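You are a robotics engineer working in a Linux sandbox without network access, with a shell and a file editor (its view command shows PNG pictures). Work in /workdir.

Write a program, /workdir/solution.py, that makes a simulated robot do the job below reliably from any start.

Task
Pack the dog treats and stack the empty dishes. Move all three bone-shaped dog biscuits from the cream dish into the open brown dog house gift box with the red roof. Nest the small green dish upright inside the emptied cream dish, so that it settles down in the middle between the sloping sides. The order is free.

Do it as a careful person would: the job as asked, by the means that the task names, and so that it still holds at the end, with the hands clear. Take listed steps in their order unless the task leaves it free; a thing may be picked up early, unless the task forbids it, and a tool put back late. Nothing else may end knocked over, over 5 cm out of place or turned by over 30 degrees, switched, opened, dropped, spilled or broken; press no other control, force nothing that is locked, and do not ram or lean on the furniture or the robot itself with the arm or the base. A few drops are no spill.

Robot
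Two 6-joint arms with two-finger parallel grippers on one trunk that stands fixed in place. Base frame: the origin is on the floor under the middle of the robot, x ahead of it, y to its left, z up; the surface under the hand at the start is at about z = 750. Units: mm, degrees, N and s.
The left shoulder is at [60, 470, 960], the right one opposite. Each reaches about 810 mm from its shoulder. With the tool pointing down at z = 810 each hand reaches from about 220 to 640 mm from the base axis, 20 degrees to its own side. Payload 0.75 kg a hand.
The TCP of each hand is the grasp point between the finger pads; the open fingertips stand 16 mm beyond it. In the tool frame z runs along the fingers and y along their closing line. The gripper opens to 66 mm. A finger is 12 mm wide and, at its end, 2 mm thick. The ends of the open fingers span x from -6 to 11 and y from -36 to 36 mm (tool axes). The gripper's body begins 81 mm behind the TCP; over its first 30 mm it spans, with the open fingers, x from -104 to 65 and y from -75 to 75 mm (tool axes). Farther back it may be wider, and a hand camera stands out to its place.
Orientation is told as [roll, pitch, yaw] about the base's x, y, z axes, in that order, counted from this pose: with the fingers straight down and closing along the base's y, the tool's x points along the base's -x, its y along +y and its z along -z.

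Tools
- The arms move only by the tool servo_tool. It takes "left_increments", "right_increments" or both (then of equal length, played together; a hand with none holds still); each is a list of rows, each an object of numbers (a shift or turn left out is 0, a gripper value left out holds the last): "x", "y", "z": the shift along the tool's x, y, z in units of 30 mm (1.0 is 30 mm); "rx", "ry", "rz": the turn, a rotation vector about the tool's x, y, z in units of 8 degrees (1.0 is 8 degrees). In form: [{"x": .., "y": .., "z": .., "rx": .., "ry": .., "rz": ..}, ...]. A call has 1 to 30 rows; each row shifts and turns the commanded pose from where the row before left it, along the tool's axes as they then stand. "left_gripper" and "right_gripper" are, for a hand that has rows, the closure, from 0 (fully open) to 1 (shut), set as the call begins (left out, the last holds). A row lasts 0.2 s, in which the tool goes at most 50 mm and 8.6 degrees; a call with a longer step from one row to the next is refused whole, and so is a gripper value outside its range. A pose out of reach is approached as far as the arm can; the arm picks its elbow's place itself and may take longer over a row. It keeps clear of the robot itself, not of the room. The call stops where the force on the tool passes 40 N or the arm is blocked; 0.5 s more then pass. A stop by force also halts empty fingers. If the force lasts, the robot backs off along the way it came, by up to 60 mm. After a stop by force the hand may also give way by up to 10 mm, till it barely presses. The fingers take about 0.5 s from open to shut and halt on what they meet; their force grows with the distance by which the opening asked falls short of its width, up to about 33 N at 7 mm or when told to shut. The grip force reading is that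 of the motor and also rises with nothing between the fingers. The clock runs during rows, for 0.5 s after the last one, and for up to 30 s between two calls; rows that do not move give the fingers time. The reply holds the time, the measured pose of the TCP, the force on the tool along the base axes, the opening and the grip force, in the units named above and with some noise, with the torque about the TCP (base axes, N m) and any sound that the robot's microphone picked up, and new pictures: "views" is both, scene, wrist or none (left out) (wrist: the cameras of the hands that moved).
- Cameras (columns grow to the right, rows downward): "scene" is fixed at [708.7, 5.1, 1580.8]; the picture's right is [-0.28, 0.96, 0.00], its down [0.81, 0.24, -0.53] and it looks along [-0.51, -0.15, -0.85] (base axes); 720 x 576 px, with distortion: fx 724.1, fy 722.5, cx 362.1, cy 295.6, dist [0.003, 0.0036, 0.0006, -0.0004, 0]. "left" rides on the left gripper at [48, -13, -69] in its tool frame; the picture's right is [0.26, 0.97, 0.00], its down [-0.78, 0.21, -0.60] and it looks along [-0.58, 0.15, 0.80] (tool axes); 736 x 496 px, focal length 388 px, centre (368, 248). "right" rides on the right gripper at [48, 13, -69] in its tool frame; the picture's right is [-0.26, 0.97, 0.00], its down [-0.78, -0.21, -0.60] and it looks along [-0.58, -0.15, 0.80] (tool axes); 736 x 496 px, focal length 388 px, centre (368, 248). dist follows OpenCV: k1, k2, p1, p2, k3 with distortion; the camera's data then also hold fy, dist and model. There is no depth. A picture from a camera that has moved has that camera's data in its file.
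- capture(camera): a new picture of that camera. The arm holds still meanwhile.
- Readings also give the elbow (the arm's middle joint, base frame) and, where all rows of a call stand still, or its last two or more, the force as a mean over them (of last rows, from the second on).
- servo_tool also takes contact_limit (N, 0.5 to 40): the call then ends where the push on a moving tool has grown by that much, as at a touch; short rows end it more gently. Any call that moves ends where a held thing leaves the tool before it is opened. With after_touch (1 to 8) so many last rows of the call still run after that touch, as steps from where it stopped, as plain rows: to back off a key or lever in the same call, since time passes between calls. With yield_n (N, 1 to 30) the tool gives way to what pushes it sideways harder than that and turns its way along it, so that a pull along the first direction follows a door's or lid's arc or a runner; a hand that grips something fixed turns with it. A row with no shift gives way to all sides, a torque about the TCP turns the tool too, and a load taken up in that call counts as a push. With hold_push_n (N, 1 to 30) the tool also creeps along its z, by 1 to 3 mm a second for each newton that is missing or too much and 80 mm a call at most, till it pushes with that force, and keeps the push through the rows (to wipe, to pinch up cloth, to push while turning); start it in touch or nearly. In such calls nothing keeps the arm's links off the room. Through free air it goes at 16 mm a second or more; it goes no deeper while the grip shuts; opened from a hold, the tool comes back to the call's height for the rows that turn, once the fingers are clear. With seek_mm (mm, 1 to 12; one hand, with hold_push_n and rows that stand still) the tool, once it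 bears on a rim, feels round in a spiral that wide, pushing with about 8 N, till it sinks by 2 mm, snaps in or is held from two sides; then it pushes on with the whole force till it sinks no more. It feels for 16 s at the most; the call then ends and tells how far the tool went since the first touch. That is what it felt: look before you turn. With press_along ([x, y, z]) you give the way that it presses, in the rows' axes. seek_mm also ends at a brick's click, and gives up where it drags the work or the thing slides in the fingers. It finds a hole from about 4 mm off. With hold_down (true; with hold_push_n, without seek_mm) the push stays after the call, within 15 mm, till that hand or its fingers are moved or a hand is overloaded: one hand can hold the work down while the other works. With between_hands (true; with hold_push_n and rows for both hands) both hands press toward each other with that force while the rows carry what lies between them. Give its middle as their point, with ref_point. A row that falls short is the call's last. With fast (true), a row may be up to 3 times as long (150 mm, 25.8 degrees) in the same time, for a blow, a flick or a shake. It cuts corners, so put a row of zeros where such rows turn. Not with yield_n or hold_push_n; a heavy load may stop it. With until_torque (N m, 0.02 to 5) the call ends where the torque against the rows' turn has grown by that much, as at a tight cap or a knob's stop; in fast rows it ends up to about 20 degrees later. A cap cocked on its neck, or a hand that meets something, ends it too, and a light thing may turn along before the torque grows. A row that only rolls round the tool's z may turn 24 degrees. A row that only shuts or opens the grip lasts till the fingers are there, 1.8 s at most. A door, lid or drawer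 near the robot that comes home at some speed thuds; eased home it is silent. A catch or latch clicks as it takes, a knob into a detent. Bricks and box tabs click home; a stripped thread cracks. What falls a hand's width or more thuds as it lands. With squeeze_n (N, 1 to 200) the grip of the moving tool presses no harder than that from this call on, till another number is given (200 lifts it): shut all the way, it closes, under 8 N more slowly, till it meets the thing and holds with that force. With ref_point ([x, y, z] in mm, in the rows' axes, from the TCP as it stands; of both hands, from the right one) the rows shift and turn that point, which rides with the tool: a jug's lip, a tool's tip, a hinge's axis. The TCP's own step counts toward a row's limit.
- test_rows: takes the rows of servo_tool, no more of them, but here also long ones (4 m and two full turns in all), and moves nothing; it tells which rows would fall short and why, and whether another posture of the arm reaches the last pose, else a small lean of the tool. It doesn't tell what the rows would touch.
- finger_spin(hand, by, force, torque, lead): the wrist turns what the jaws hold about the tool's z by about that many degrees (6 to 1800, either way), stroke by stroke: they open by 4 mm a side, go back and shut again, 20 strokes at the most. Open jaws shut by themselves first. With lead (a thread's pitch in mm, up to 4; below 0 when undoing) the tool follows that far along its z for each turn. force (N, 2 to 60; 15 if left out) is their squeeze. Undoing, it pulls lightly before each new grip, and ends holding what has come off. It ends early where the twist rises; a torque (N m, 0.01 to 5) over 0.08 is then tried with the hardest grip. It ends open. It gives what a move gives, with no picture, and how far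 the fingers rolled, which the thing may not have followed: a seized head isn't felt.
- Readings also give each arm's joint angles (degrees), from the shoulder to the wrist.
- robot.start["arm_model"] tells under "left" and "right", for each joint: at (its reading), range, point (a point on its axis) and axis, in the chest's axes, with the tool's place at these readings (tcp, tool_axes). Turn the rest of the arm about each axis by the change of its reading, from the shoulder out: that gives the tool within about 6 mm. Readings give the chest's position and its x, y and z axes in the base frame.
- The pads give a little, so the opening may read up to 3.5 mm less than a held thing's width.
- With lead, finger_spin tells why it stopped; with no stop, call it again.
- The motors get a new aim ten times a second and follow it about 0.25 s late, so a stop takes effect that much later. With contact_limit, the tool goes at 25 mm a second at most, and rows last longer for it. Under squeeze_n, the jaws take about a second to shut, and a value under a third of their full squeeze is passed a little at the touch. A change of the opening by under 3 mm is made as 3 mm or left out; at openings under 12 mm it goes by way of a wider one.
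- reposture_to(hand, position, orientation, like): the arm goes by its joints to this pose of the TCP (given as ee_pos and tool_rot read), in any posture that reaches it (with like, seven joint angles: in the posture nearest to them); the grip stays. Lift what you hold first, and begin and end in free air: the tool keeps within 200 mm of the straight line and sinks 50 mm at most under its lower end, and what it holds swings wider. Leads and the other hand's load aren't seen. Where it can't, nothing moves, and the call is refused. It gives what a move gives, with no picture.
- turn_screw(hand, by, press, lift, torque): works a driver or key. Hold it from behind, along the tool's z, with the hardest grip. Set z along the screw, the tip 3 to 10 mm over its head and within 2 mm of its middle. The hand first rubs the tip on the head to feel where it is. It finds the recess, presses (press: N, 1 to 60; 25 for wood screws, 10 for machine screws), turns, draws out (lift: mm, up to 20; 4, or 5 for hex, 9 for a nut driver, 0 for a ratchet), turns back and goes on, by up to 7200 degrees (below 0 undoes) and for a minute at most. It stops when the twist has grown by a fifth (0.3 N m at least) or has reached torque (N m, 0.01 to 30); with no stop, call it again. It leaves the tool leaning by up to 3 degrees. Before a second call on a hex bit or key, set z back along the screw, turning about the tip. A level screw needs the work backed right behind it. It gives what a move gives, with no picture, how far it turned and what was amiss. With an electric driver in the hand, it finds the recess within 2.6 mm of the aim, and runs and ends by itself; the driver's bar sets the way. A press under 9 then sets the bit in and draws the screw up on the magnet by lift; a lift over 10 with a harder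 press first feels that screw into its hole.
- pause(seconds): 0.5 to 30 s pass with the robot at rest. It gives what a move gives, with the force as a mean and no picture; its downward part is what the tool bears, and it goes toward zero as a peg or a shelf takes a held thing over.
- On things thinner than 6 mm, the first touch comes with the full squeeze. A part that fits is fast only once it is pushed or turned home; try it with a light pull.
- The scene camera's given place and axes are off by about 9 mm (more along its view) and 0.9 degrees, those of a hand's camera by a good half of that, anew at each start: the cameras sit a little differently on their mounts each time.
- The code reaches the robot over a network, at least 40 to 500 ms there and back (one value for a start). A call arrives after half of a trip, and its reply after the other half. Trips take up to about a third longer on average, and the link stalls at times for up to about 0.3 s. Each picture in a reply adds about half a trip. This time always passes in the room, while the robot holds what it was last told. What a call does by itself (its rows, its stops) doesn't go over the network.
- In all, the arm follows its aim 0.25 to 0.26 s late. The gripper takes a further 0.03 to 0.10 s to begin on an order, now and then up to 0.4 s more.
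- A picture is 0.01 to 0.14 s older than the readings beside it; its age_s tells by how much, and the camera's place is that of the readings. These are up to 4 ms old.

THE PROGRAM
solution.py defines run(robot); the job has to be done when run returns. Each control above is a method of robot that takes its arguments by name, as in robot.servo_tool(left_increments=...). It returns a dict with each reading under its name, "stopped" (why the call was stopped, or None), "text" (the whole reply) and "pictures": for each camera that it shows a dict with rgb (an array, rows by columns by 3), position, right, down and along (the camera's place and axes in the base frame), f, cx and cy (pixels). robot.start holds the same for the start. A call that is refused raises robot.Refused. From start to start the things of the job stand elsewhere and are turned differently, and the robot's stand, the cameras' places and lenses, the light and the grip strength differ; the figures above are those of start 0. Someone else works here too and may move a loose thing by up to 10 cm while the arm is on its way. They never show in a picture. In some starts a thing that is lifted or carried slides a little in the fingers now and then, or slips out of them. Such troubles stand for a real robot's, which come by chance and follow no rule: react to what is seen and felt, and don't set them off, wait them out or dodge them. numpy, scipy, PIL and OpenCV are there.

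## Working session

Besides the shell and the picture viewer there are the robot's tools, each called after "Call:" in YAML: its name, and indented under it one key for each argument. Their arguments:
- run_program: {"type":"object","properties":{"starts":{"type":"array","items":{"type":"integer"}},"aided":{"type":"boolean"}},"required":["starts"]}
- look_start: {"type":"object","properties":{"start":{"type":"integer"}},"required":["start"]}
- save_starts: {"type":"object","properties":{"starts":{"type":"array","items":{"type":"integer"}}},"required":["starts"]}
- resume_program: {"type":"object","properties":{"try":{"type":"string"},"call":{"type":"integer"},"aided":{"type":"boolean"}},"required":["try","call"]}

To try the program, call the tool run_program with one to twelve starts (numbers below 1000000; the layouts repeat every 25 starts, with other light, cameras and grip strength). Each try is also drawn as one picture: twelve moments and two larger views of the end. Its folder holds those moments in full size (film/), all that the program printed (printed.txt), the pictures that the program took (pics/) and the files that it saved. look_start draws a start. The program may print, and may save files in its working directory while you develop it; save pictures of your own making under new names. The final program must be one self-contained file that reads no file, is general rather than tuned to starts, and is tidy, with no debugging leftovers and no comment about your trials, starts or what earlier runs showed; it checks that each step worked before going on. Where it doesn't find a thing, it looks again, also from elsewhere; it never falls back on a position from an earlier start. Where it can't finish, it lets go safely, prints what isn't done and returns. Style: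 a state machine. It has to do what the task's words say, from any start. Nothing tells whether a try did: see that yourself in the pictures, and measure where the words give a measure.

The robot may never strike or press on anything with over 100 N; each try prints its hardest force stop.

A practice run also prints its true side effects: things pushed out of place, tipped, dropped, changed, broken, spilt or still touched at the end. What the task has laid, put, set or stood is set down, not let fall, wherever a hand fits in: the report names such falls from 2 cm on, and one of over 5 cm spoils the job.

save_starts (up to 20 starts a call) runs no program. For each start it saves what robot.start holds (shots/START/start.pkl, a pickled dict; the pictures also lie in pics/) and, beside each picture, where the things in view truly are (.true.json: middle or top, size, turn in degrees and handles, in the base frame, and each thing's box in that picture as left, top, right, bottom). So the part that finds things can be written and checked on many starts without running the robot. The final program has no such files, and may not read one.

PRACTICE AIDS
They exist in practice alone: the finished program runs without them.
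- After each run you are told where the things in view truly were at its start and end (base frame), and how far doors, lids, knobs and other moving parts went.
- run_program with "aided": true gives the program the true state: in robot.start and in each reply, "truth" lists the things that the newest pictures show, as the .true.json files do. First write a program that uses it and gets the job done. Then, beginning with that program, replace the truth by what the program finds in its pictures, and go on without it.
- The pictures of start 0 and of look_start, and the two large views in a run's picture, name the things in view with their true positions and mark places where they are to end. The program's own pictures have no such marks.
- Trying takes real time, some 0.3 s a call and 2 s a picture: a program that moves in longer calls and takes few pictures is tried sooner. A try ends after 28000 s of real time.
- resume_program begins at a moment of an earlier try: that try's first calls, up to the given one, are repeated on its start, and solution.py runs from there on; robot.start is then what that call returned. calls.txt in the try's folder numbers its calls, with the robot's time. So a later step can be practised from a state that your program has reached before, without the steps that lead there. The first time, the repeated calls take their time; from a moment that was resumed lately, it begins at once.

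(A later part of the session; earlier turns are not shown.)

```bash
cd /workdir; cat src/25_things.py src/30_arm.py
```

```text
# ---------------------------------------------------------------------------- the things

class Fingers:
    """The outline of the finger ends, in the tool frame."""

    SECTIONS = ((16.0, -0.9, 9.1, 0.0, 1.6), (-24.0, -15.0, 17.1, 3.7, 18.9), (-50.0, -27.0, 29.0, 6.0, 27.0))

    def __init__(self, opening):
        self.both = [np.array([(x, side * (opening / 2 + y), z) for z, *span in self.SECTIONS
                               for x in span[:2] for y in span[2:]]) for side in (1, -1)]

    def outline(self, view, pose):
        parts = [hull_outline(view, pose, finger[:8], 200) for finger in self.both]
        points, normals = (np.concatenate(part) for part in zip(*parts))
        end = points[:, 2] > -15
        return points[end], normals[end], np.full(end.sum(), "dark")


class Dish:
    """A round dish. Its origin is the middle of its underside; wall is (radius, height) outside."""

    REACH, SUPPORT = 7.0, 0.5
    WALL_LEAN = 17.0

    def __init__(self, name, wall, floor, colour):
        self.name, self.wall, self.floor, self.colour = name, np.array(wall, float), floor, colour
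        self.radius, self.height = self.wall[-1]
        self.corners = np.concatenate([ring(radius, z, 72) for radius, z in wall])
        self.landmarks = ring(self.radius + 12, self.height, 20)
        heights = floor + (self.height - floor) * np.array([0.08, 0.25, 0.6, 1.0])
        self.solid = np.concatenate([ring(self.radius_at(z) - 4, z, 56) for z in heights]
                                    + [ring(self.radius, self.height, 56), ring(*wall[0], 28)])

    def radius_at(self, z):
        return np.interp(z, self.wall[:, 1], self.wall[:, 0])

    def gap_to(self, points):
        z = points[..., 2]
        return gap_to_block(length(points[..., :2]) - self.radius_at(z), np.maximum(-z, z - self.height))

    def outline(self, view, pose):
        points, normals = hull_outline(view, pose, self.corners, 140)
        return points, normals, np.full(len(points), self.colour)

    def guesses(self, view, near, radius):
        """Places at which the picture has a circle as wide as the rim."""
        step = 2.0
        places, pixels = view.flatten(near, radius + self.radius + 10, TABLE_Z + self.height, step)
        shown = view.shows(pixels).astype(np.float32)
        flat = read(cv2.GaussianBlur(view.rgb, (0, 0), 0.5 * view.scale_at(near)), pixels)
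        dx, dy = (cv2.Sobel(flat, cv2.CV_32F, *order) / 8 for order in ((1, 0), (0, 1)))
        weight = shown / ((dx * dx + dy * dy).sum(axis=2) + 25)
        line = np.arange(-np.ceil(self.radius / step) - 4, np.ceil(self.radius / step) + 5) * step
        x, y = np.meshgrid(line, line)
        band = np.exp(-0.5 * ((np.hypot(x, y) - self.radius + 1) / 2.0) ** 2)
        band, angle = band / band.sum(), 2 * np.arctan2(y, x)
        score = correlate((dx * dx - dy * dy).sum(axis=2) * weight, band * np.cos(angle))
        score += correlate(2 * (dx * dy).sum(axis=2) * weight, band * np.sin(angle))
        score /= np.maximum(correlate(shown, band), 0.5)
        if self.colour:
            disc = np.hypot(x, y) < self.radius
            score += correlate(read(view.colours[self.colour], pixels) * shown, disc / disc.sum()) - 0.4
        score[np.linalg.norm(places[..., :2] - near[:2], axis=2) > radius] = 0
        return [upright(*places[at][:2]) for at in peaks(score, 0.15, 8, 4)]

    def same(self, first, second):
        return apart(first, second) < self.radius

    def looks_right(self, view, pose):
        pixels = view.project(apply(pose, ring(self.radius - 7, self.height - 2)))
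        pixels = pixels[view.shows(pixels)]
        if len(pixels) < 8:
            return False
        if self.colour:
            return read(view.colours[self.colour], pixels).mean() > 0.4
        return read(view.colours["dark"] + view.colours["red"] + view.colours["green"], pixels).mean() < 0.5


class Biscuit:
    """A flat bone, long along x. Its origin is its middle."""

    KNOB, KNOB_AT, WAIST, THICKNESS = 4.7, np.array([13.9, 3.6]), 3.5, 9.0
    LENGTH, WIDTH = 2 * (KNOB_AT + KNOB)
    REACH, SUPPORT = 3.0, 0.68

    def __init__(self):
        ways = ring(1.0, 0.0, 20)
        knobs = [np.r_[self.KNOB_AT * (x, y), 0] + self.KNOB * ways for x in (1, -1) for y in (1, -1)]
        waist = np.array([(x, y * self.WAIST, 0) for x in np.linspace(-7, 7, 7) for y in (1, -1)])
        rim, ways = np.concatenate(knobs + [waist]), np.concatenate([ways] * 4 + [unit(waist * (0, 1, 0))])
        outer = self.outside(rim + 1.2 * ways) > 1.0
        self.rim, self.ways = rim[outer], ways[outer]
        self.corners = np.concatenate([self.rim + UP * side * self.THICKNESS / 2 for side in (1, -1)])
        self.solid = self.corners[::3]

    def outside(self, points):
        """How far points lie outside the bone's shape, seen from above."""
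        quarter = np.abs(points[..., :2])
        bar = np.maximum(quarter[..., 0] - self.KNOB_AT[0], quarter[..., 1] - self.WAIST)
        return np.minimum(np.linalg.norm(quarter - self.KNOB_AT, axis=-1) - self.KNOB, bar)

    def gap_to(self, points):
        return gap_to_block(*np.moveaxis(abs(points) - np.array([self.LENGTH, self.WIDTH, self.THICKNESS]) / 2, -1, 0))

    def outline(self, view, pose):
        eye = apply(inverse(pose), place(view.pose))
        points, ways = self.corners, np.concatenate([self.ways] * 2)
        faces, sight = unit(points * UP), eye - points
        edge = ((faces * sight).sum(axis=1) > 0) != ((ways * sight).sum(axis=1) > 0)
        passing = points + 0.5 * (ways + faces) + unit(sight) * np.linspace(-14, 14, 15)[:, None, None]
        edge &= ~((abs(passing[..., 2]) < self.THICKNESS / 2) & (self.outside(passing) < 0)).any(axis=0)
        points, ways, faces = points[edge], ways[edge], faces[edge]
        normals = across(view, pose, points, np.cross(UP, ways))
        outward = view.project(apply(pose, points + ways + faces)) - view.project(apply(pose, points))
        normals *= np.sign((normals * outward).sum(axis=1, keepdims=True))
        return points, normals, np.full(len(points), "biscuit")

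    def guesses(self, view, near, radius):
        """Places and turns at which a bar of the right colour and size lies clear of others."""
        places, pixels = view.flatten(near, radius + 30, TABLE_Z + 9, 1.5)
        match = read(view.colours["biscuit"], pixels) * view.shows(pixels)
        line = np.arange(-18, 19) * 1.5
        grid = np.stack([*np.meshgrid(line, line), np.zeros((37, 37))], -1)
        yaws, scores = np.arange(0, 180, 12.0), []
        for yaw in yaws:
            distance = self.outside(grid @ turn(z=yaw))
            body, halo = distance < 0, (distance > 2.5) & (distance < 6.5)
            scores.append(correlate(match, body / body.sum() - 1.1 * halo / halo.sum()))
        best, score = np.argmax(scores, axis=0), np.max(scores, axis=0)
        return [upright(*places[at], yaws[best[at]]) for at in peaks(score, 0.33, 7, 10)]

    def width_along(self, held):
        """How far apart the biscuit keeps the fingers."""
        return self.LENGTH if abs(held[1, 0]) > 0.7 else 2 * self.WAIST

    def nearest_twin(self, pose, like):
        """Of the pose and the same turned end for end, the one nearer to another."""
        return pose if axes(pose)[:, 0] @ axes(like)[:, 0] > 0 else pose @ frame(rotation=turn(z=180))

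    def same(self, first, second):
        return self.outside(apply(inverse(first), place(second))) < 2.0

    def looks_right(self, view, pose):
        spine = np.linspace(-15, 15, 11)[:, None] * (1, 0, 0)
        return read(view.colours["biscuit"], view.project(apply(pose, spine))).mean() > 0.6


class Box:
    """The dog house. Its origin is on the table under the ridge, which runs along x.

    The half of the roof over -y is folded back over the other half and leaves the opening.
    """

    HALF_WIDTH, HALF_DEPTH, EAVES, RIDGE, TOP = 37.5, 32.0, 54.0, 86.5, 112.0
    FACES = ((0, 1, 2, 3, 4), (5, 6, 7, 8, 9), (0, 5, 9, 4), (1, 6, 7, 2), (0, 1, 6, 5),
             (10, 11, 12, 13), (14, 15, 16, 17))
    KRAFT, RED = 1, 2
    REACH, SUPPORT = 7.0, 0.6
    name = "box"

    def __init__(self):
        depth = self.HALF_DEPTH
        gable = ((-depth, 0), (depth, 0), (depth, self.EAVES), (0, self.RIDGE), (-depth, self.EAVES))
        corners = [(x, y, z) for x in (-self.HALF_WIDTH, self.HALF_WIDTH) for y, z in gable]
        for y, z in ((38.7, 49.5), (49.5, 111.7)):
            corners += [(-43.4, 0, 88.3), (43.4, 0, 88.3), (43.4, y, z), (-43.4, y, z)]
        self.corners = np.array(corners)
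        self.landmarks = 1.12 * self.corners
        pairs = sorted({tuple(sorted((face[k], face[k - 1]))) for face in self.FACES for k in range(len(face))})
        first, second = np.repeat(np.array(pairs).T, 14, axis=1)
        part = np.tile((np.arange(14) + 0.5) / 14, len(pairs))[:, None]
        self.tangents = self.corners[second] - self.corners[first]
        self.points = self.corners[first] + part * self.tangents
        self.kinds = np.where(first < 10, self.KRAFT, self.RED)
        inner = [self.corners[list(face)].mean(axis=0) * (1 - share) + self.corners[corner] * share
                 for face in self.FACES for corner in face for share in (0.25, 0.5, 0.75)]
        self.solid = np.concatenate([self.points, self.corners, inner])

    def hits(self, view, pose, pixels):
        """The kind of face that each pixel shows (0 for none), and how far off it is."""
        eye, rays = apply(inverse(pose), place(view.pose)), view.rays(pixels) @ axes(pose)
        kind, nearest = np.zeros(len(rays), int), np.full(len(rays), 1e6)
        for face in self.FACES:
            corners = self.corners[list(face)]
            normal = np.cross(corners[1] - corners[0], corners[2] - corners[0])
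            distance = (corners[0] - eye) @ normal / (rays @ normal + 1e-9)
            inward = np.cross(normal, np.roll(corners, -1, axis=0) - corners)
            within = (eye + rays * distance[:, None]) @ inward.T >= (corners * inward).sum(axis=1)
            hit = within.all(axis=1) & (distance > 0) & (distance < nearest)
            kind[hit], nearest[hit] = self.KRAFT if face[0] < 10 else self.RED, distance[hit]
        return kind, nearest

    def outline(self, view, pose):
        places = apply(pose, self.points)
        pixels, normals = view.project(places), across(view, pose, self.points, unit(self.tangents))
        (left, left_off), (right, right_off), (far_left, _), (far_right, _) = (
            self.hits(view, pose, pixels + normals * step) for step in (0.3, -0.3, 3.0, -3.0))
        edge = (left != right) & (far_left == left) & (far_right == right)
        edge &= np.maximum(left, right) == self.kinds
        edge &= np.minimum(left_off, right_off) > np.linalg.norm(places - place(view.pose), axis=1) - 2.5
        normals = normals * np.where(left > right, -1, 1)[:, None]
        return self.points[edge], normals[edge], np.where(self.kinds[edge] == self.RED, "red", "warm")

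    def guesses(self, view, near, radius):
        """Around each large red patch, the places and turns that best explain the colours."""
        places, pixels = view.flatten(near, radius + 70, TABLE_Z + 95, 3.0)
        red = read(view.colours["red"], pixels) * view.shows(pixels) > 0.5
        _, _, sizes, middles = cv2.connectedComponentsWithStats(red.astype(np.uint8))
        votes = {kind: ((2 * view.colours[name] - 1) * view.free).astype(np.float32)
                 for kind, name in ((self.KRAFT, "kraft"), (self.RED, "red"))}
        shifts = view.flatten((0, 0), 54, 0.0, 6.0)[0].reshape(-1, 3)
        ranked = []
        for patch in 1 + np.argsort(-sizes[1:, 4])[:2]:
            if sizes[patch, 4] < 80:
                break
            middle = places[int(middles[patch, 1]), int(middles[patch, 0])]
            grid = view.flatten((0, 0), 100, 0.0, 6.0)[0].reshape(-1, 3)[:, :2] * view.scale_at(middle)
            grid += view.project(middle - 40 * UP)
            for yaw in range(0, 360, 12):
                pose = upright(*middle[:2], yaw=yaw)
                kind, distance = self.hits(view, pose, grid)
                surface = place(view.pose) + view.rays(grid) * distance[:, None]
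                score = sum(read(votes[each], view.project(surface[kind == each] + shifts[:, None])).sum(axis=1)
                            for each in votes if (kind == each).any()) + np.zeros(len(shifts))
                ranked.append((score.max(), shifted(pose, shifts[score.argmax()])))
        ranked.sort(key=lambda entry: -entry[0])
        return [pose for score, pose in ranked[:4] if score > 30]

    def same(self, first, second):
        return apart(first, second) < 2 * self.HALF_DEPTH

    def looks_right(self, view, pose):
        return tilt_of(pose) < 12


def correlate(image, kernel):
    return cv2.filter2D(image.astype(np.float32), -1, kernel.astype(np.float32), borderType=cv2.BORDER_CONSTANT)


BOX, BISCUIT = Box(), Biscuit()
CREAM = Dish("cream dish", ((41.0, 0.0), (50.0, 13.0), (61.0, 30.5), (61.0, 32.0)), floor=6.5, colour="")
GREEN = Dish("green dish", ((26.0, 0.0), (36.0, 8.0), (41.5, 17.0), (44.5, 27.5), (44.5, 29.0)), floor=4.0, colour="green")


def find(view, shape, near, radius, spread):
    """Every sighting of a shape within a radius of a place, the best first."""
    return distinct(view, shape, [fit(view, shape, guess, spread, shape.REACH) for guess in shape.guesses(view, near, radius)])


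def distinct(view, shape, sightings):
    kept = []
    for each in sorted(sightings, key=lambda each: -each.support * np.sqrt(each.shown)):
        if believable(view, shape, each) and not any(shape.same(each.pose, other.pose) for other in kept):
            kept.append(each)
    return kept


def believable(view, shape, sighting):
    return sighting.support > shape.SUPPORT and sighting.shown > 0.3 and shape.looks_right(view, sighting.pose)


# ---------------------------------------------------------------------------- the arms

DOWN = np.diag([-1.0, 1.0, -1.0])
FULLY_OPEN = 66.0
Load = namedtuple("Load", "shape pose")


class Linkage:
    """The kinematics of one arm. Joints: waist, shoulder, elbow, forearm roll, wrist pitch, spin."""

    UPPER_ARM, FOREARM, HAND = np.array([60.0, 0.0, 300.0]), 300.0, 199.7
    FLANGE = np.array([[0.0, 0.0, 1.0], [0.0, 1.0, 0.0], [-1.0, 0.0, 0.0]])

    def __init__(self, shoulder):
        self.shoulder = np.array(shoulder, float)

    def pose(self, joints):
        waist, shoulder, elbow, roll, pitch, spin = joints.T
        upper = turn(z=waist) @ turn(y=shoulder)
        fore = upper @ turn(y=elbow - 90)
        tool = fore @ turn(x=roll) @ turn(y=pitch) @ turn(x=spin) @ self.FLANGE
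        return frame(self.shoulder + upper @ self.UPPER_ARM + fore[..., 0] * self.FOREARM + tool[..., 2] * self.HAND, tool)

    def wrist(self, pose):
        """The way from the shoulder to the wrist."""
        return place(backed(pose, self.HAND)) - self.shoulder

    def joints(self, pose):
        def angle_between(first, second, opposite):
            return np.degrees(np.arccos(np.clip((first ** 2 + second ** 2 - opposite ** 2) / (2 * first * second), -1, 1)))

        wrist, upper, crank = self.wrist(pose), length(self.UPPER_ARM), bearing(self.UPPER_ARM[::-2])
        waist, stretch = bearing(wrist), length(wrist)
        shoulder = np.degrees(np.arccos(wrist[..., 2] / stretch)) - angle_between(upper, stretch, self.FOREARM) - crank
        elbow = 180 + crank - angle_between(upper, self.FOREARM, stretch)
        rest = transposed(turn(z=waist) @ turn(y=shoulder + elbow - 90)) @ axes(pose) @ self.FLANGE.T
        roll = np.arctan2(rest[..., 1, 0], -rest[..., 2, 0])
        pitch = np.arccos(np.clip(rest[..., 0, 0], -1, 1))
        spin = np.arctan2(rest[..., 0, 1], rest[..., 0, 2])
        return np.stack([waist, shoulder, elbow, *np.degrees([roll, pitch, spin])], -1)


class Arm:
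    """One arm with its camera. Poses are corrected for what the camera has shown of the readings' error."""

    # By how much the command must lead each joint when the joint turns down, and when it turns up.
    LEAD = np.array([[-0.17, -2.0, -0.4, -0.3, -0.35, -0.3], [0.17, 0.45, 0.55, 0.3, 0.2, 0.3]])
    STRETCH = 585.0

    def __init__(self, robot, hand):
        self.robot, self.hand = robot, hand
        self.side = 1.0 if hand == "right" else -1.0
        self.linkage = Linkage((60.0, -470.0 * self.side, 960.0))
        self.home = upright(340.0, -450.0 * self.side, 1060.0) @ frame(rotation=DOWN)
        self.skew, self.rise, self.levelled = np.eye(3), 0.0, False
        self.lead = self.LEAD.copy()
        self.load = self.picture = None
        self.note(robot.start)
        self.aim = self.reading
        self.cast = colour_cast(self.picture)
        self.mount = self.find_mount(self.picture)

    def note(self, reply):
        self.reply = reply
        rotation = Rotation.from_euler("xyz", reply[f"{self.hand}_tool_rot"], degrees=True).as_matrix()
        self.reading = frame(reply[f"{self.hand}_ee_pos"], rotation @ DOWN)
        self.opening = float(reply[f"{self.hand}_opening"])
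        self.picture = reply["pictures"].get(self.hand) or self.picture

    def find_mount(self, picture):
        """Where the camera really sits on the hand, from how it sees the fingers."""
        given = inverse(self.reading) @ camera_pose(picture)
        seen = fit(View(picture, given, self.cast), Fingers(self.opening), frame(), (4, 4, 4, 0.3, 0.3, 0.3), 10.0)
        return inverse(seen.pose) @ given if seen.support > 0.4 else given

    # -- readings and true poses

    def skew_at(self, pose):
        waist = turn(z=bearing(self.linkage.wrist(pose)))
        return waist @ self.skew @ transposed(waist)

    def true(self, reading):
        return frame(place(reading) + self.rise * UP, self.skew_at(reading) @ axes(reading))

    def as_read(self, pose):
        return frame(place(pose) - self.rise * UP, transposed(self.skew_at(pose)) @ axes(pose))

    @property
    def pose(self):
        return self.true(self.reading)

    def level_by(self, seen):
        """Correct the hand's pose so that a thing seen from it stands on the table; gives the thing's pose."""
        before = self.pose
        levelling, waist = turn(z=yaw_of(seen)) @ axes(seen).T, turn(z=bearing(self.linkage.wrist(self.reading)))
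        self.skew = waist.T @ levelling @ waist @ self.skew
        self.rise += TABLE_Z - place(self.pose @ inverse(before) @ seen)[2]
        return self.pose @ inverse(before) @ seen

    def strain(self, poses):
        """How awkward poses are for the arm: 0 is easy, and above 30 they are to be avoided."""
        readings = self.as_read(poses)
        stretch, joints = length(self.linkage.wrist(readings)), self.linkage.joints(readings)
        _, shoulder, elbow, roll, pitch, spin = joints.T
        return (0.3 * excess(stretch, self.STRETCH - 20) + 3 * excess(stretch, self.STRETCH)
                + 0.2 * excess(30, pitch) + 6 * excess(17, pitch) + 4 * excess(pitch, 115)
                + 0.1 * excess(abs(roll), 60) + 4 * excess(abs(roll), 120) + 6 * excess(abs(spin), 160)
                + 4 * excess(elbow, 160) + 4 * excess(shoulder, 65))

    def within_reach(self, pose):
        """The pose, drawn level toward the shoulder as far as the arm's length asks."""
        wrist = self.linkage.wrist(self.as_read(pose))
        room = np.sqrt(self.STRETCH ** 2 - wrist[2] ** 2)
        return shifted(pose, -excess(length(wrist[:2]), room) * unit(wrist * (1, 1, 0)))

    # -- moving

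    def joint_way(self, first, second, count=30):
        ends = self.linkage.joints(self.as_read(np.array([first, second])))
        return self.true(self.linkage.pose(np.linspace(*ends, count)))

    def move_to(self, pose, speed=60.0, **options):
        self.follow(line_between(self.pose, pose), speed, **options)

    def follow(self, way, speed, **options):
        """Go along a way of poses, with the command leading each joint by its friction."""
        readings = self.as_read(way)
        effort = np.maximum(length(np.diff(place(readings), axis=0)) / (0.2 * speed),
                            length(turn_between(readings[:-1], readings[1:])) / min(0.06 * speed, 7.0))
        effort = np.r_[0, np.cumsum(effort + 1e-6)]
        part = np.linspace(0, 1, int(1.2 * effort[-1]) + 2)[1:]
        part = (part - 0.08 * np.sin(2 * np.pi * part)) * effort[-1]
        joints = np.stack([np.interp(part, effort, each) for each in self.linkage.joints(readings).T], 1)
        held = self.linkage.joints(self.reading)
        lead, sense, commands = self.linkage.joints(self.aim) - held, np.zeros(6), []
        for row in joints:
            turning = abs(row - held) > 0.08
            sense[turning], held[turning] = np.sign(row - held)[turning], row[turning]
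            lead[turning] = np.where(sense > 0, self.lead[1], self.lead[0])[turning]
            commands.append(held + lead)
        self.send(self.linkage.pose(np.array(commands)), **options)
        shortfall = np.clip(held - self.linkage.joints(self.reading), -0.6, 0.6)
        self.lead += 0.5 * shortfall * (np.array([[-1], [1]]) == sense)

    def send(self, aims=(), rests=0, opening=None, look=None, **options):
        rows, ends = [], []
        for aim in aims:
            last = ends[-1] if ends else self.aim
            count = 2 + int(max(length(place(aim) - place(last)) / 48, length(turn_between(last, aim)) / 8.3))
            steps = line_between(last, aim, count)
            for before, after in zip(steps, steps[1:]):
                shift, spin = place(inverse(before) @ after) / 30, turn_between(before, after) / 8
                rows.append(dict(zip(("x", "y", "z", "rx", "ry", "rz"), map(float, (*shift, *spin)))))
                ends.append(after)
        rests = max(rests, 1 if look else 0)
        rows, ends = rows + [{}] * rests, ends + [ends[-1] if ends else self.aim] * rests
        if opening is not None:
            options[f"{self.hand}_gripper"] = float(np.clip(1 - opening / FULLY_OPEN, 0, 1))
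        for first in range(0, len(rows), 30):
            last = min(first + 30, len(rows))
            views = look if look and last == len(rows) else "none"
            self.note(self.robot.servo_tool(**{f"{self.hand}_increments": rows[first:last]}, views=views, **options))
            self.aim = ends[last - 1]
            if self.reply["stopped"] or "out of reach" in self.reply["text"]:
                self.aim = self.reading
                raise Setback(f"the {self.hand} arm stopped: {self.reply['stopped'] or 'out of reach'}")

    def view(self, with_load=False):
        """The newest picture of the hand's camera, without the fingers and, as a rule, what they hold."""
        view = View(self.picture, self.pose @ self.mount, self.cast)
        for finger in Fingers(self.opening + (2.0 if self.load else 0.0)).both:
            view.hide(apply(self.pose, finger))
        if self.load and not with_load:
            view.hide(apply(self.pose @ self.load.pose, self.load.shape.corners), border=8)
        return view
```

```bash
cd /workdir; cat src/40_plan.py src/50_job.py
```

```text
# ---------------------------------------------------------------------------- planning

# The hand in the tool frame. Fingers: z, x from, x to, y from, y to (y counted from the pad).
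FINGER = np.array([(-73, -27, 29, 6, 27), (-50, -27, 29, 6, 27), (-36, -22, 21, 4.8, 23),
                   (-24, -15, 17, 3.7, 19), (16, -2, 10, 0, 2)], float)
# Rail, body and camera: x from, x to, half width in y, z from, z to.
BLOCKS = ((-32, 32, 75, -112, -72), (-104, 65, 75, -200, -81), (34, 66, 32, -81, -55))
PAD_X, TIP_Z = 4.0, 16.0
# The front edge of the robot's own stand.
STAND = np.array([(x, y, 835.0) for x in (110, 155) for y in range(-600, 601, 30)])
# Above this cost a plan is not carried out.
TOO_COSTLY = 150.0

Plan = namedtuple("Plan", "cost pose opening")


def gap_to_block(*beyond):
    """The distance to a block, from how far a point lies beyond its faces along each axis."""
    beyond = np.broadcast_arrays(*beyond)
    return np.sqrt(sum(np.square(np.maximum(each, 0)) for each in beyond)) + np.minimum(np.max(beyond, axis=0), 0)


def gap_to_hand(tools, opening, points, body_margin=0.0):
    """For each tool pose, the distance from the hand to the nearest of the points."""
    x, y, z = np.moveaxis(apply(inverse(tools), points), -1, 0)
    y, pad = abs(y), np.reshape(opening, (-1, 1)) / 2
    left, right, inner, outer = (np.interp(z, FINGER[:, 0], each) for each in FINGER.T[1:])
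    gap = gap_to_block(0.95 * np.maximum(left - x, x - right), np.maximum(pad + inner - y, 0.92 * (y - pad - outer)),
                       np.maximum(z - TIP_Z, FINGER[0, 0] - z))
    for left, right, half, back, front in BLOCKS:
        body = gap_to_block(np.maximum(left - x, x - right), y - half, np.maximum(back - z, z - front))
        gap = np.minimum(gap, body - body_margin)
    return gap.min(axis=-1)


def gap_to_load(tools, load, points):
    if load is None:
        return np.full(len(tools), np.inf)
    return load.shape.gap_to(apply(inverse(tools @ load.pose), points)).min(axis=-1)


def lowest(tools, load=None, fingers=True):
    """The height over the table of the lowest point of the hand and of what it holds."""
    corners = [np.array([(x, side * half, z) for *xs, half, _, z in BLOCKS for x in xs for side in (1, -1)])]
    corners += Fingers(FULLY_OPEN).both if fingers else []
    corners += [apply(load.pose, load.shape.solid[::5])] if load else []
    return apply(tools, np.concatenate(corners))[..., 2].min(axis=-1) - TABLE_Z


def nearby(points, pose, radius):
    return np.concatenate([points[apart(frame(points), pose) < radius], STAND[:1]])


def search(cost, starts, widths, rounds, size=64):
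    """The cheapest parameters found by drawing ever more narrowly around each start."""
    random, best = np.random.default_rng(0), (np.inf, None)
    for middle in np.array(starts, float):
        spread = np.array(widths, float)
        for _ in range(rounds):
            tries = np.vstack([middle, middle + spread * random.standard_normal((size, len(middle)))])
            costs = cost(tries)
            best = min(best, (costs.min(), tries[costs.argmin()]), key=lambda entry: entry[0])
            elite = tries[np.argsort(costs)[:size // 7]]
            middle, spread = elite.mean(axis=0), 0.6 * elite.std(axis=0) + 0.4 * spread
    return best


def plan_pick(arm, biscuit, obstacles):
    """A grip on a biscuit, by its ends or else by its waist, with the fingertips just off what it lies on."""
    obstacles, spine = nearby(obstacles, biscuit, 260), axes(biscuit)[:, 0]
    plans = []
    for closing, width, dislike in ((spine, BISCUIT.LENGTH, 0), (unit(np.cross(UP, spine)), 2 * BISCUIT.WAIST + 2, 25)):
        down = unit(closing * closing[2] - UP)
        for way in (closing, -closing):
            square = frame(place(biscuit), np.stack([np.cross(way, down), way, down], 1))

            def poses(tries):
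                lean, x, y, _ = tries.T
                depth = (2.7 - 5 * abs(np.sin(np.radians(lean)))) / np.cos(np.radians(np.clip(lean, -60, 60)))
                return square @ frame(rotation=turn(y=lean)) @ frame(np.stack([x - PAD_X, y, depth - TIP_Z], 1))

            def cost(tries):
                tools, (lean, x, y, slack) = poses(tries), tries.T
                gap = np.minimum(*(gap_to_hand(backed(tools, back), width + slack, obstacles, 14) for back in (0, 12)))
                return (dislike + arm.strain(tools) + arm.strain(backed(tools, 50)) + 0.04 * lean ** 2
                        + 3 * x ** 2 + 0.2 * y ** 2 + excess(4, gap) ** 2 + 30 * excess(0.5, gap) + 0.1 * slack
                        + 2 * excess(6, slack / 2 - abs(y)) ** 2 + 5 * excess(30, lowest(tools, fingers=False)))

            if not plans or min(plan.cost for plan in plans) > dislike:
                least, found = search(cost, [(0, 0, 0, 12)], (14, 0.7, 1, 2), 8, 42)
                plans.append(Plan(least, poses(found[None])[0], width + found[3]))
    return min(plans, key=lambda plan: plan.cost)


def plan_release(arm, box, held, width, obstacles):
    """The lowest pose in the box's opening from which a held biscuit drops clear of the walls."""
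    load, opening = Load(BISCUIT, held), width + 7
    obstacles, rims = nearby(obstacles, box, 260)[::2], apply(box, BOX.solid[BOX.solid[:, 2] > 30])
    grip = frame(-place(held))
    spin = -bearing(DOWN @ axes(held)[:, 0])
    way = apply(inverse(box), arm.linkage.shoulder)
    lean = np.degrees(np.arcsin(np.clip((length(way[:2]) - arm.STRETCH + 20) / 200, 0, 0.85)))
    lean = lean * unit(np.cross(UP, way))[:2]

    def poses(tries):
        rotation = turn(tries[:, 3], tries[:, 4]) @ turn(z=tries[:, 5]) @ DOWN
        return box @ frame(tries[:, :3], rotation) @ grip

    def cost(tries):
        tools = poses(tries)
        gap = np.min([np.minimum(gap_to_hand(backed(tools, back), opening, rims, 8),
                                 gap_to_load(backed(tools, back), load, rims) - 0.5) for back in (0, 14, 30)], axis=0)
        x, y, z = np.moveaxis(apply(inverse(box) @ tools @ held, BISCUIT.solid), -1, 0)
        under_roof = np.maximum(-y, 0.7 * (BOX.RIDGE - y - z))
        inside = np.minimum(np.minimum(BOX.HALF_WIDTH - abs(x), y + BOX.HALF_DEPTH), under_roof).min(axis=-1)
        return (0.5 * tries[:, 2] + 0.1 * length(tries[:, 3:5]) + arm.strain(tools) + arm.strain(backed(tools, 60))
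                + 14 * excess(5.5, gap) + 8 * excess(7, inside) + 5 * excess(14, z.min(axis=-1))
                + 3 * excess(15, gap_to_hand(tools, opening, obstacles)) + 3 * excess(40, lowest(tools, fingers=False)))

    least, found = search(cost, [(0, -15, 85, *lean, spin + flip) for flip in (0, 180)], (5, 5, 18, 12, 12, 8), 16)
    return Plan(least, poses(found[None])[0], opening)


def pinch(flip):
    """The tool pose, in the green dish's frame, with one finger on each side of its wall."""
    rim = frame((GREEN.radius - 1.5, 0, GREEN.height), turn(y=GREEN.WALL_LEAN) @ turn(z=90 + flip) @ DOWN)
    return rim @ frame((-PAD_X, 0, -3.0))


def plan_around(arm, dish, grip, opening, obstacles):
    """The easiest side from which to hold a round dish with a given grip."""
    tools = dish @ frame(rotation=turn(z=np.arange(0, 360, 6.0))) @ grip
    obstacles = nearby(obstacles, dish, 320)
    gap = np.min([gap_to_hand(backed(tools, back), opening, obstacles, 30) for back in (0, 25, 50)], axis=0)
    joints = arm.linkage.joints(arm.as_read(tools))
    costs = (arm.strain(tools) + arm.strain(backed(tools, 70)) + 1.5 * excess(5, gap) + 6 * excess(-15, gap)
             + 0.03 * abs(joints[:, 5]) + 0.1 * abs(joints[:, 3]))
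    return Plan(costs.min(), tools[costs.argmin()], opening)


def plan_look(arm, points, like, height, obstacles):
    """A pose, at least height over the table, from which the hand's camera has the points in free view."""
    middle = points.mean(axis=0)
    if arm.load and arm.load.shape is GREEN:
        rotations = turn(z=np.arange(-90, 91, 15.0)) @ axes(like)
    else:
        lean, spin = np.reshape(np.meshgrid(np.arange(0, 56, 5.0), np.arange(0, 360, 20.0)), (2, -1))
        rotations = turn(z=bearing(middle - arm.linkage.shoulder)) @ turn(y=-lean) @ turn(z=spin) @ DOWN
        rotations = np.concatenate([rotations, axes(like)[None]])
    view = arm.view()
    pixels = np.array([(u, v) for u in (130, 210, 290, 370, 450, 530, 610) for v in (95, 130, 170)], float)
    sights = view.rays(pixels) @ axes(arm.pose)
    offsets = np.concatenate([place(arm.mount) + distance * sights for distance in (210, 260, 330)])
    tools = (frame(middle, rotations)[:, None] @ frame(-offsets)).reshape(-1, 4, 4)
    costs = (arm.strain(tools) + 0.25 * length(turn_between(like, tools)) + 3 * excess(height, lowest(tools, arm.load))
             + 0.15 * length(place(tools) - middle))
    tools, costs = (each[np.argsort(costs)[:1200]] for each in (tools, costs))
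    eyes = place(tools @ arm.mount)
    slant = np.degrees(np.arccos(unit(eyes - middle)[:, 2]))
    shown = view.shows(view.project(apply(arm.pose @ inverse(tools), points).reshape(-1, 3)).reshape(len(tools), -1, 2))
    costs += 150 * (1 - shown.mean(axis=1)) + 0.6 * excess(slant, 25) + 3 * excess(STAND[:, 0].max() + 40, eyes[:, 0])
    costs += 3 * excess(30, np.minimum(gap_to_hand(tools, FULLY_OPEN, obstacles[::4]),
                                       gap_to_load(tools, arm.load, obstacles[::4])))
    return arm.within_reach(tools[costs.argmin()])


def plan_way(arm, goal, height, obstacles):
    """A way up, across and down that keeps height over the table and stays clear of the obstacles."""
    for extra in range(0, 160, 20):
        first, second = (arm.within_reach(shifted(pose, excess(height + extra, lowest(pose, arm.load)) * UP))
                         for pose in (arm.pose, goal))
        over = arm.joint_way(first, second)
        gap = np.minimum(gap_to_hand(over, FULLY_OPEN, obstacles), gap_to_load(over, arm.load, obstacles))
        if lowest(over, arm.load).min() > height - 8 and gap.min() > 15:
            break
    return np.concatenate([line_between(arm.pose, first), over, line_between(second, goal)])


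# ---------------------------------------------------------------------------- what is where

WORK_MIDDLE, WORK_RADIUS = np.array([450.0, -40.0, TABLE_Z]), 430.0
BISCUIT_COUNT = 3
# A carried thing and the hand pass this high over the table.
OVER_BOX, OVER_DISHES = BOX.TOP + 20, CREAM.height + 14


class Table:
    """The poses of the things as last seen, and the ways of seeing them."""

    def __init__(self, robot):
        self.robot = robot
        self.things, self.biscuits = {}, []
        self.cast = colour_cast(robot.start["pictures"]["scene"])
        self.shift, self.aligned = np.zeros(3), False

    def obstacles(self, *left_out):
        return np.concatenate([STAND] + [apply(pose, shape.solid) for shape, pose in self.things.items()
                                         if shape not in left_out])

    def scene(self, reply=None):
        picture = (reply or self.robot.capture(camera="scene"))["pictures"]["scene"]
        return View(picture, shifted(camera_pose(picture), self.shift), self.cast)

    def watch(self, view, shapes):
        """Take over from the fixed camera the things that are new or that have been moved."""
        for shape in shapes:
            found = find(view, shape, WORK_MIDDLE, WORK_RADIUS, (15, 15, 3 if self.aligned else 12, 0.5, 0.5, 15))
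            known = self.things.get(shape)
            if found and (known is None or found[0].support > 0.75 and differs(shape, known, found[0].pose, 20 if self.aligned else 45)):
                pose = found[0].pose
                self.things[shape] = upright(*place(pose)[:2], yaw=yaw_of(pose))

    def align(self, view, shape):
        """Shift the fixed camera so that it agrees with what a hand has just seen of a thing."""
        found = find(view, shape, place(self.things[shape]), 45, (15, 15, 12, 0.5, 0.5, 15))
        if found and found[0].support > 0.8 and found[0].shown > 0.8:
            correction = place(self.things[shape]) - place(found[0].pose)
            self.shift, self.aligned = self.shift + correction, True
            view.pose = shifted(view.pose, correction)

    def floor_under(self, pose):
        for dish in (GREEN, CREAM):
            if dish in self.things and apart(self.things[dish], pose) < dish.radius - 6:
                return place(self.things[dish])[2] + dish.floor
        return TABLE_Z

    def find_biscuits(self, view, near, radius):
        """The biscuits outside the box that a picture shows."""
        if BOX in self.things:
            view.hide(apply(self.things[BOX], BOX.corners), border=2)
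        sightings = []
        for guess in BISCUIT.guesses(view, near, radius):
            sight = place(guess) - place(view.pose)
            guess = shifted(guess, sight * (self.floor_under(guess) + BISCUIT.THICKNESS / 2 - place(guess)[2]) / sight[2])
            best = fit(view, BISCUIT, guess, (5, 5, 1, 0.3, 0.3, 15), BISCUIT.REACH)
            if best.support < 0.85:
                for other in (guess, guess @ frame((0, 0, 4), turn(x=90))):
                    loose = fit(view, BISCUIT, shifted(other, 3 * UP), (5, 5, 5, 12, 12, 15), BISCUIT.REACH)
                    best = max(best, loose._replace(support=loose.support - 0.1), key=lambda each: each.support)
            sightings.append(best)
        return [each.pose for each in distinct(view, BISCUIT, sightings)]

    def update_biscuits(self, view, near, radius):
        """Replace the known biscuits around a place by those that the picture shows there."""
        found = self.find_biscuits(view, near, radius)
        self.biscuits = found + [pose for pose in self.biscuits if apart(pose, frame(near)) > radius
                                 and all(apart(pose, other) > 14 for other in found)]
        return found


def differs(shape, first, second, limit):
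    return apart(first, second) > limit or shape is BOX and length(turn_between(first, second)) > 0.7 * limit


# ---------------------------------------------------------------------------- the job

class Job:
    """The state machine. Each state is a method that returns the next state, or None at the end."""

    SETBACKS_ALLOWED = 14

    def __init__(self, robot):
        self.table = Table(robot)
        self.things = self.table.things
        self.arms = [Arm(robot, hand) for hand in ("right", "left")]
        self.plan = self.target = self.way_out = None
        self.packed = self.setbacks = 0
        self.nested = False

    def run(self):
        state = self.survey
        while state:
            try:
                print(state.__name__)
                state = state()
            except Setback as setback:
                print(f"setback: {setback}")
                self.setbacks += 1
                state = self.recover if self.setbacks < self.SETBACKS_ALLOWED else None

    # -- getting about and looking

    def travel(self, goal, **options):
        arm = self.arm
        with_dish = arm.load and arm.load.shape is GREEN
        way = plan_way(arm, goal, OVER_DISHES if with_dish else OVER_BOX, self.table.obstacles())
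        arm.follow(way, 90 if arm.load else 140, **options)

    def park(self):
        if apart(self.arm.pose, self.arm.home) > 20:
            self.travel(self.arm.home)

    def use(self, arm):
        if arm is not self.arm:
            self.park()
            self.arm = arm
        if not arm.levelled:
            self.inspect(BOX)

    def look_at(self, points, like=None, look="wrist"):
        arm = self.arm
        self.travel(plan_look(arm, points, arm.pose if like is None else like, OVER_BOX, self.table.obstacles()), look=look)

    def inspect(self, shape, like=None):
        """Look at a thing from above with the hand's camera, till it is seen whole where it was expected."""
        arm, table = self.arm, self.table
        for _ in range(3):
            expected = self.things[shape]
            self.look_at(apply(expected, shape.landmarks), like, look="both")
            scene = table.scene(arm.reply)
            tilt = (1.5 if arm.levelled else 4.0) if shape is BOX else 0.15
            found = find(arm.view(), shape, place(expected), 140, (15, 15, 8, tilt, tilt, 15))
            if found:
                self.things[shape] = arm.level_by(found[0].pose)
                arm.levelled |= shape is BOX
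                table.align(scene, shape)
            table.watch(scene, [each for each in self.things if not (found and each is shape)])
            if found and (found[0].shown > 0.9 or apart(expected, self.things[shape]) < 25):
                return self.things[shape]
            if not found and self.things[shape] is expected:
                break
        del self.things[shape]
        raise Setback(f"the {shape.name} is not where it was expected")

    def close_in(self, thing, standoff, relocate):
        """Hover before the planned pose, and let the plan follow the thing till the two agree."""
        arm, relative = self.arm, inverse(thing) @ self.plan.pose
        self.way_out = backed(self.plan.pose, standoff)
        self.travel_near(self.way_out, look="wrist", opening=None if arm.load else self.plan.opening)
        for _ in range(3):
            thing = relocate(thing)
            self.plan = self.plan._replace(pose=thing @ relative)
            self.way_out = backed(self.plan.pose, standoff)
            if length(place(arm.pose) - place(self.way_out)) < 6:
                break
            arm.move_to(self.way_out, look="wrist")
        else:
            thing = relocate(thing)
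            self.plan = self.plan._replace(pose=thing @ relative)
        return thing

    def travel_near(self, goal, **options):
        arm = self.arm
        above = arm.within_reach(backed(goal, 30))
        with_dish = arm.load and arm.load.shape is GREEN
        way = plan_way(arm, above, OVER_DISHES if with_dish else OVER_BOX, self.table.obstacles())
        arm.follow(np.concatenate([way, line_between(above, goal)]), 90, **options)

    def advance(self):
        """The last stretch along the fingers, in two parts so that the second mends the first's error."""
        arm, goal = self.arm, self.plan.pose
        arm.follow(np.concatenate([line_between(arm.pose, backed(goal, 28)), line_between(backed(goal, 28), backed(goal, 11))]), 50)
        arm.move_to(goal, 25)

    def withdraw(self, **options):
        way_out, self.way_out = self.way_out, None
        self.arm.move_to(way_out, 50, **options)

    def follow_thing(self, shape, doubt):
        """A relocation for close_in, of the box or a dish."""
        def relocate(expected):
            view = self.arm.view()
            seen = fit(view, shape, expected, (5, 5, 2, doubt, doubt, 3), 6.0)
            if seen.support < shape.SUPPORT or seen.shown < 0.15 or differs(shape, expected, seen.pose, 15):
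                raise Setback(f"the {shape.name} is no longer where it was")
            self.things[shape] = seen.pose
            return seen.pose
        return relocate

    def measure_load(self, spread, reach):
        """See how the held thing sits in the fingers; False if it isn't seen there."""
        arm = self.arm
        view = arm.view(with_load=True)
        seen = fit(view, arm.load.shape, arm.pose @ arm.load.pose, spread, reach)
        if seen.support > 0.55 and arm.load.shape.looks_right(view, seen.pose):
            arm.load = arm.load._replace(pose=inverse(arm.pose) @ seen.pose)
            return True
        return False

    # -- states

    def survey(self):
        for self.arm in self.arms:
            self.park()
        view = self.table.scene()
        self.table.watch(view, (BOX, CREAM, GREEN))
        self.table.biscuits = self.table.find_biscuits(view, WORK_MIDDLE, WORK_RADIUS)
        return self.reach_biscuit if self.table.biscuits else self.reach_dish

    def reach_biscuit(self):
        table = self.table

        def effort(arm):
            pick = plan_pick(arm, table.biscuits[0], table.obstacles())
            held = inverse(pick.pose) @ table.biscuits[0]
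            release = plan_release(arm, self.things[BOX], held, BISCUIT.width_along(held), table.obstacles(BOX))
            return pick.cost + release.cost - (15 if arm is self.arm and arm.levelled else 0)

        self.use(min(self.arms, key=effort))
        arm, biscuit = self.arm, table.biscuits[0]
        like = plan_pick(arm, biscuit, table.obstacles()).pose
        if apart(biscuit, self.things[CREAM]) < CREAM.radius + 20:
            before = self.things[CREAM]
            middle = place(self.inspect(CREAM, like))
            table.biscuits = [pose for pose in table.biscuits if apart(pose, before) > CREAM.radius + 20]
        else:
            middle = place(biscuit)
            self.look_at(middle + ring(50, 0, 12), like)
        found = table.update_biscuits(arm.view(), middle, 80)
        if not found:
            raise Setback("no biscuit where one was expected")
        plans = [plan_pick(arm, pose, np.concatenate([table.obstacles()] + [apply(other, BISCUIT.solid) for other in found if other is not pose]))
                 for pose in found]
        choice = int(np.argmin([plan.cost for plan in plans]))
        self.plan = plans[choice]

        def relocate(expected):
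            view = arm.view()
            if apart(expected, self.things[CREAM]) < CREAM.radius:
                dish = fit(view, CREAM, self.things[CREAM], (5, 5, 2, 0.1, 0.1, 1), 5.0)
                if believable(view, CREAM, dish):
                    self.things[CREAM] = arm.level_by(dish.pose)
            seen = [pose for pose in table.find_biscuits(arm.view(), place(expected), 12) if apart(pose, expected) < 10]
            if not seen:
                raise Setback("the biscuit is no longer where it was")
            return BISCUIT.nearest_twin(seen[0], expected)

        self.target = self.close_in(found[choice], 45, relocate)
        table.biscuits = [pose for pose in table.biscuits if pose is not found[choice]]
        return self.take_biscuit

    def take_biscuit(self):
        arm = self.arm
        self.advance()
        arm.send(rests=7, opening=0, squeeze_n=12)
        held = inverse(arm.pose) @ self.target
        arm.load = Load(BISCUIT, shifted(held, (0, -place(held)[1], 0)))
        self.withdraw(look="wrist")
        if arm.opening < 2.5:
            raise Setback("the fingers closed on nothing")
        self.measure_load((3, 3, 2, 5, 5, 10), 3.0)
        return self.reach_box

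    def reach_box(self):
        arm = self.arm

        def plan():
            return plan_release(arm, self.things[BOX], arm.load.pose, arm.opening + 1.5, self.table.obstacles(BOX))

        box = self.inspect(BOX, plan().pose)
        self.measure_load((3, 3, 2, 5, 5, 10), 3.0)
        self.plan = plan()
        rims = apply(box, BOX.solid)
        for standoff in range(35, 110, 5):
            entry = backed(self.plan.pose, standoff)[None]
            if min(gap_to_hand(entry, self.plan.opening, rims), gap_to_load(entry, arm.load, rims)) > 15:
                break
        self.close_in(box, standoff, self.follow_thing(BOX, 1.0))
        return self.release_biscuit

    def release_biscuit(self):
        arm = self.arm
        self.advance()
        arm.load = None
        arm.send(rests=4, opening=self.plan.opening)
        self.packed += 1
        self.withdraw(look="wrist")
        return self.reach_biscuit if self.table.biscuits else self.survey

    def reach_dish(self):
        table = self.table

        def choose(arms):
            nest = shifted(self.things[CREAM], CREAM.floor * UP)
            options = [(plan_around(arm, self.things[GREEN], pinch(flip), 28, table.obstacles(GREEN)),
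                        plan_around(arm, nest, pinch(flip), 13, table.obstacles(GREEN)), arm)
                       for arm in arms for flip in (0, 180)]
            return min(options, key=lambda option: option[0].cost + option[1].cost)

        self.use(choose(self.arms)[2])
        dish = self.inspect(GREEN, choose([self.arm])[0].pose)
        self.plan = choose([self.arm])[0]
        self.target = self.close_in(dish, 45, self.follow_thing(GREEN, 0.15))
        return self.take_dish

    def take_dish(self):
        arm = self.arm
        self.advance()
        arm.send(rests=7, opening=0, squeeze_n=25)
        arm.load = Load(GREEN, inverse(self.plan.pose) @ self.target)
        del self.things[GREEN]
        self.way_out = shifted(arm.pose, 30 * UP)
        self.withdraw(look="both")
        if not self.measure_load((4, 4, 4, 6, 6, 6), 8.0):
            raise Setback("the green dish did not come up")
        return self.reach_nest

    def reach_nest(self):
        arm = self.arm

        def plan():
            nest = shifted(self.things[CREAM], (CREAM.floor - 1) * UP)
            return plan_around(arm, nest, inverse(arm.load.pose), 13, self.table.obstacles())

        cream = self.inspect(CREAM, plan().pose)
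        self.measure_load((4, 4, 4, 6, 6, 6), 8.0)
        self.plan = plan()
        self.close_in(cream, 42, self.follow_thing(CREAM, 0.15))
        return self.set_dish

    def set_dish(self):
        arm = self.arm
        self.advance()
        self.things[GREEN] = arm.pose @ arm.load.pose
        arm.load = None
        arm.send(rests=4, opening=self.plan.opening)
        self.withdraw(look="both")
        self.look_at(apply(self.things[CREAM], CREAM.landmarks), look="both")
        self.park()
        return None

    def recover(self):
        arm = self.arm
        if self.way_out is not None:
            self.withdraw()
        if arm.load and arm.load.shape is BISCUIT and arm.opening < 2.5:
            arm.load = None
        if arm.load:
            return self.reach_box if arm.load.shape is BISCUIT else self.reach_nest
        return self.survey


def run(robot):
    Job(robot).run()
```

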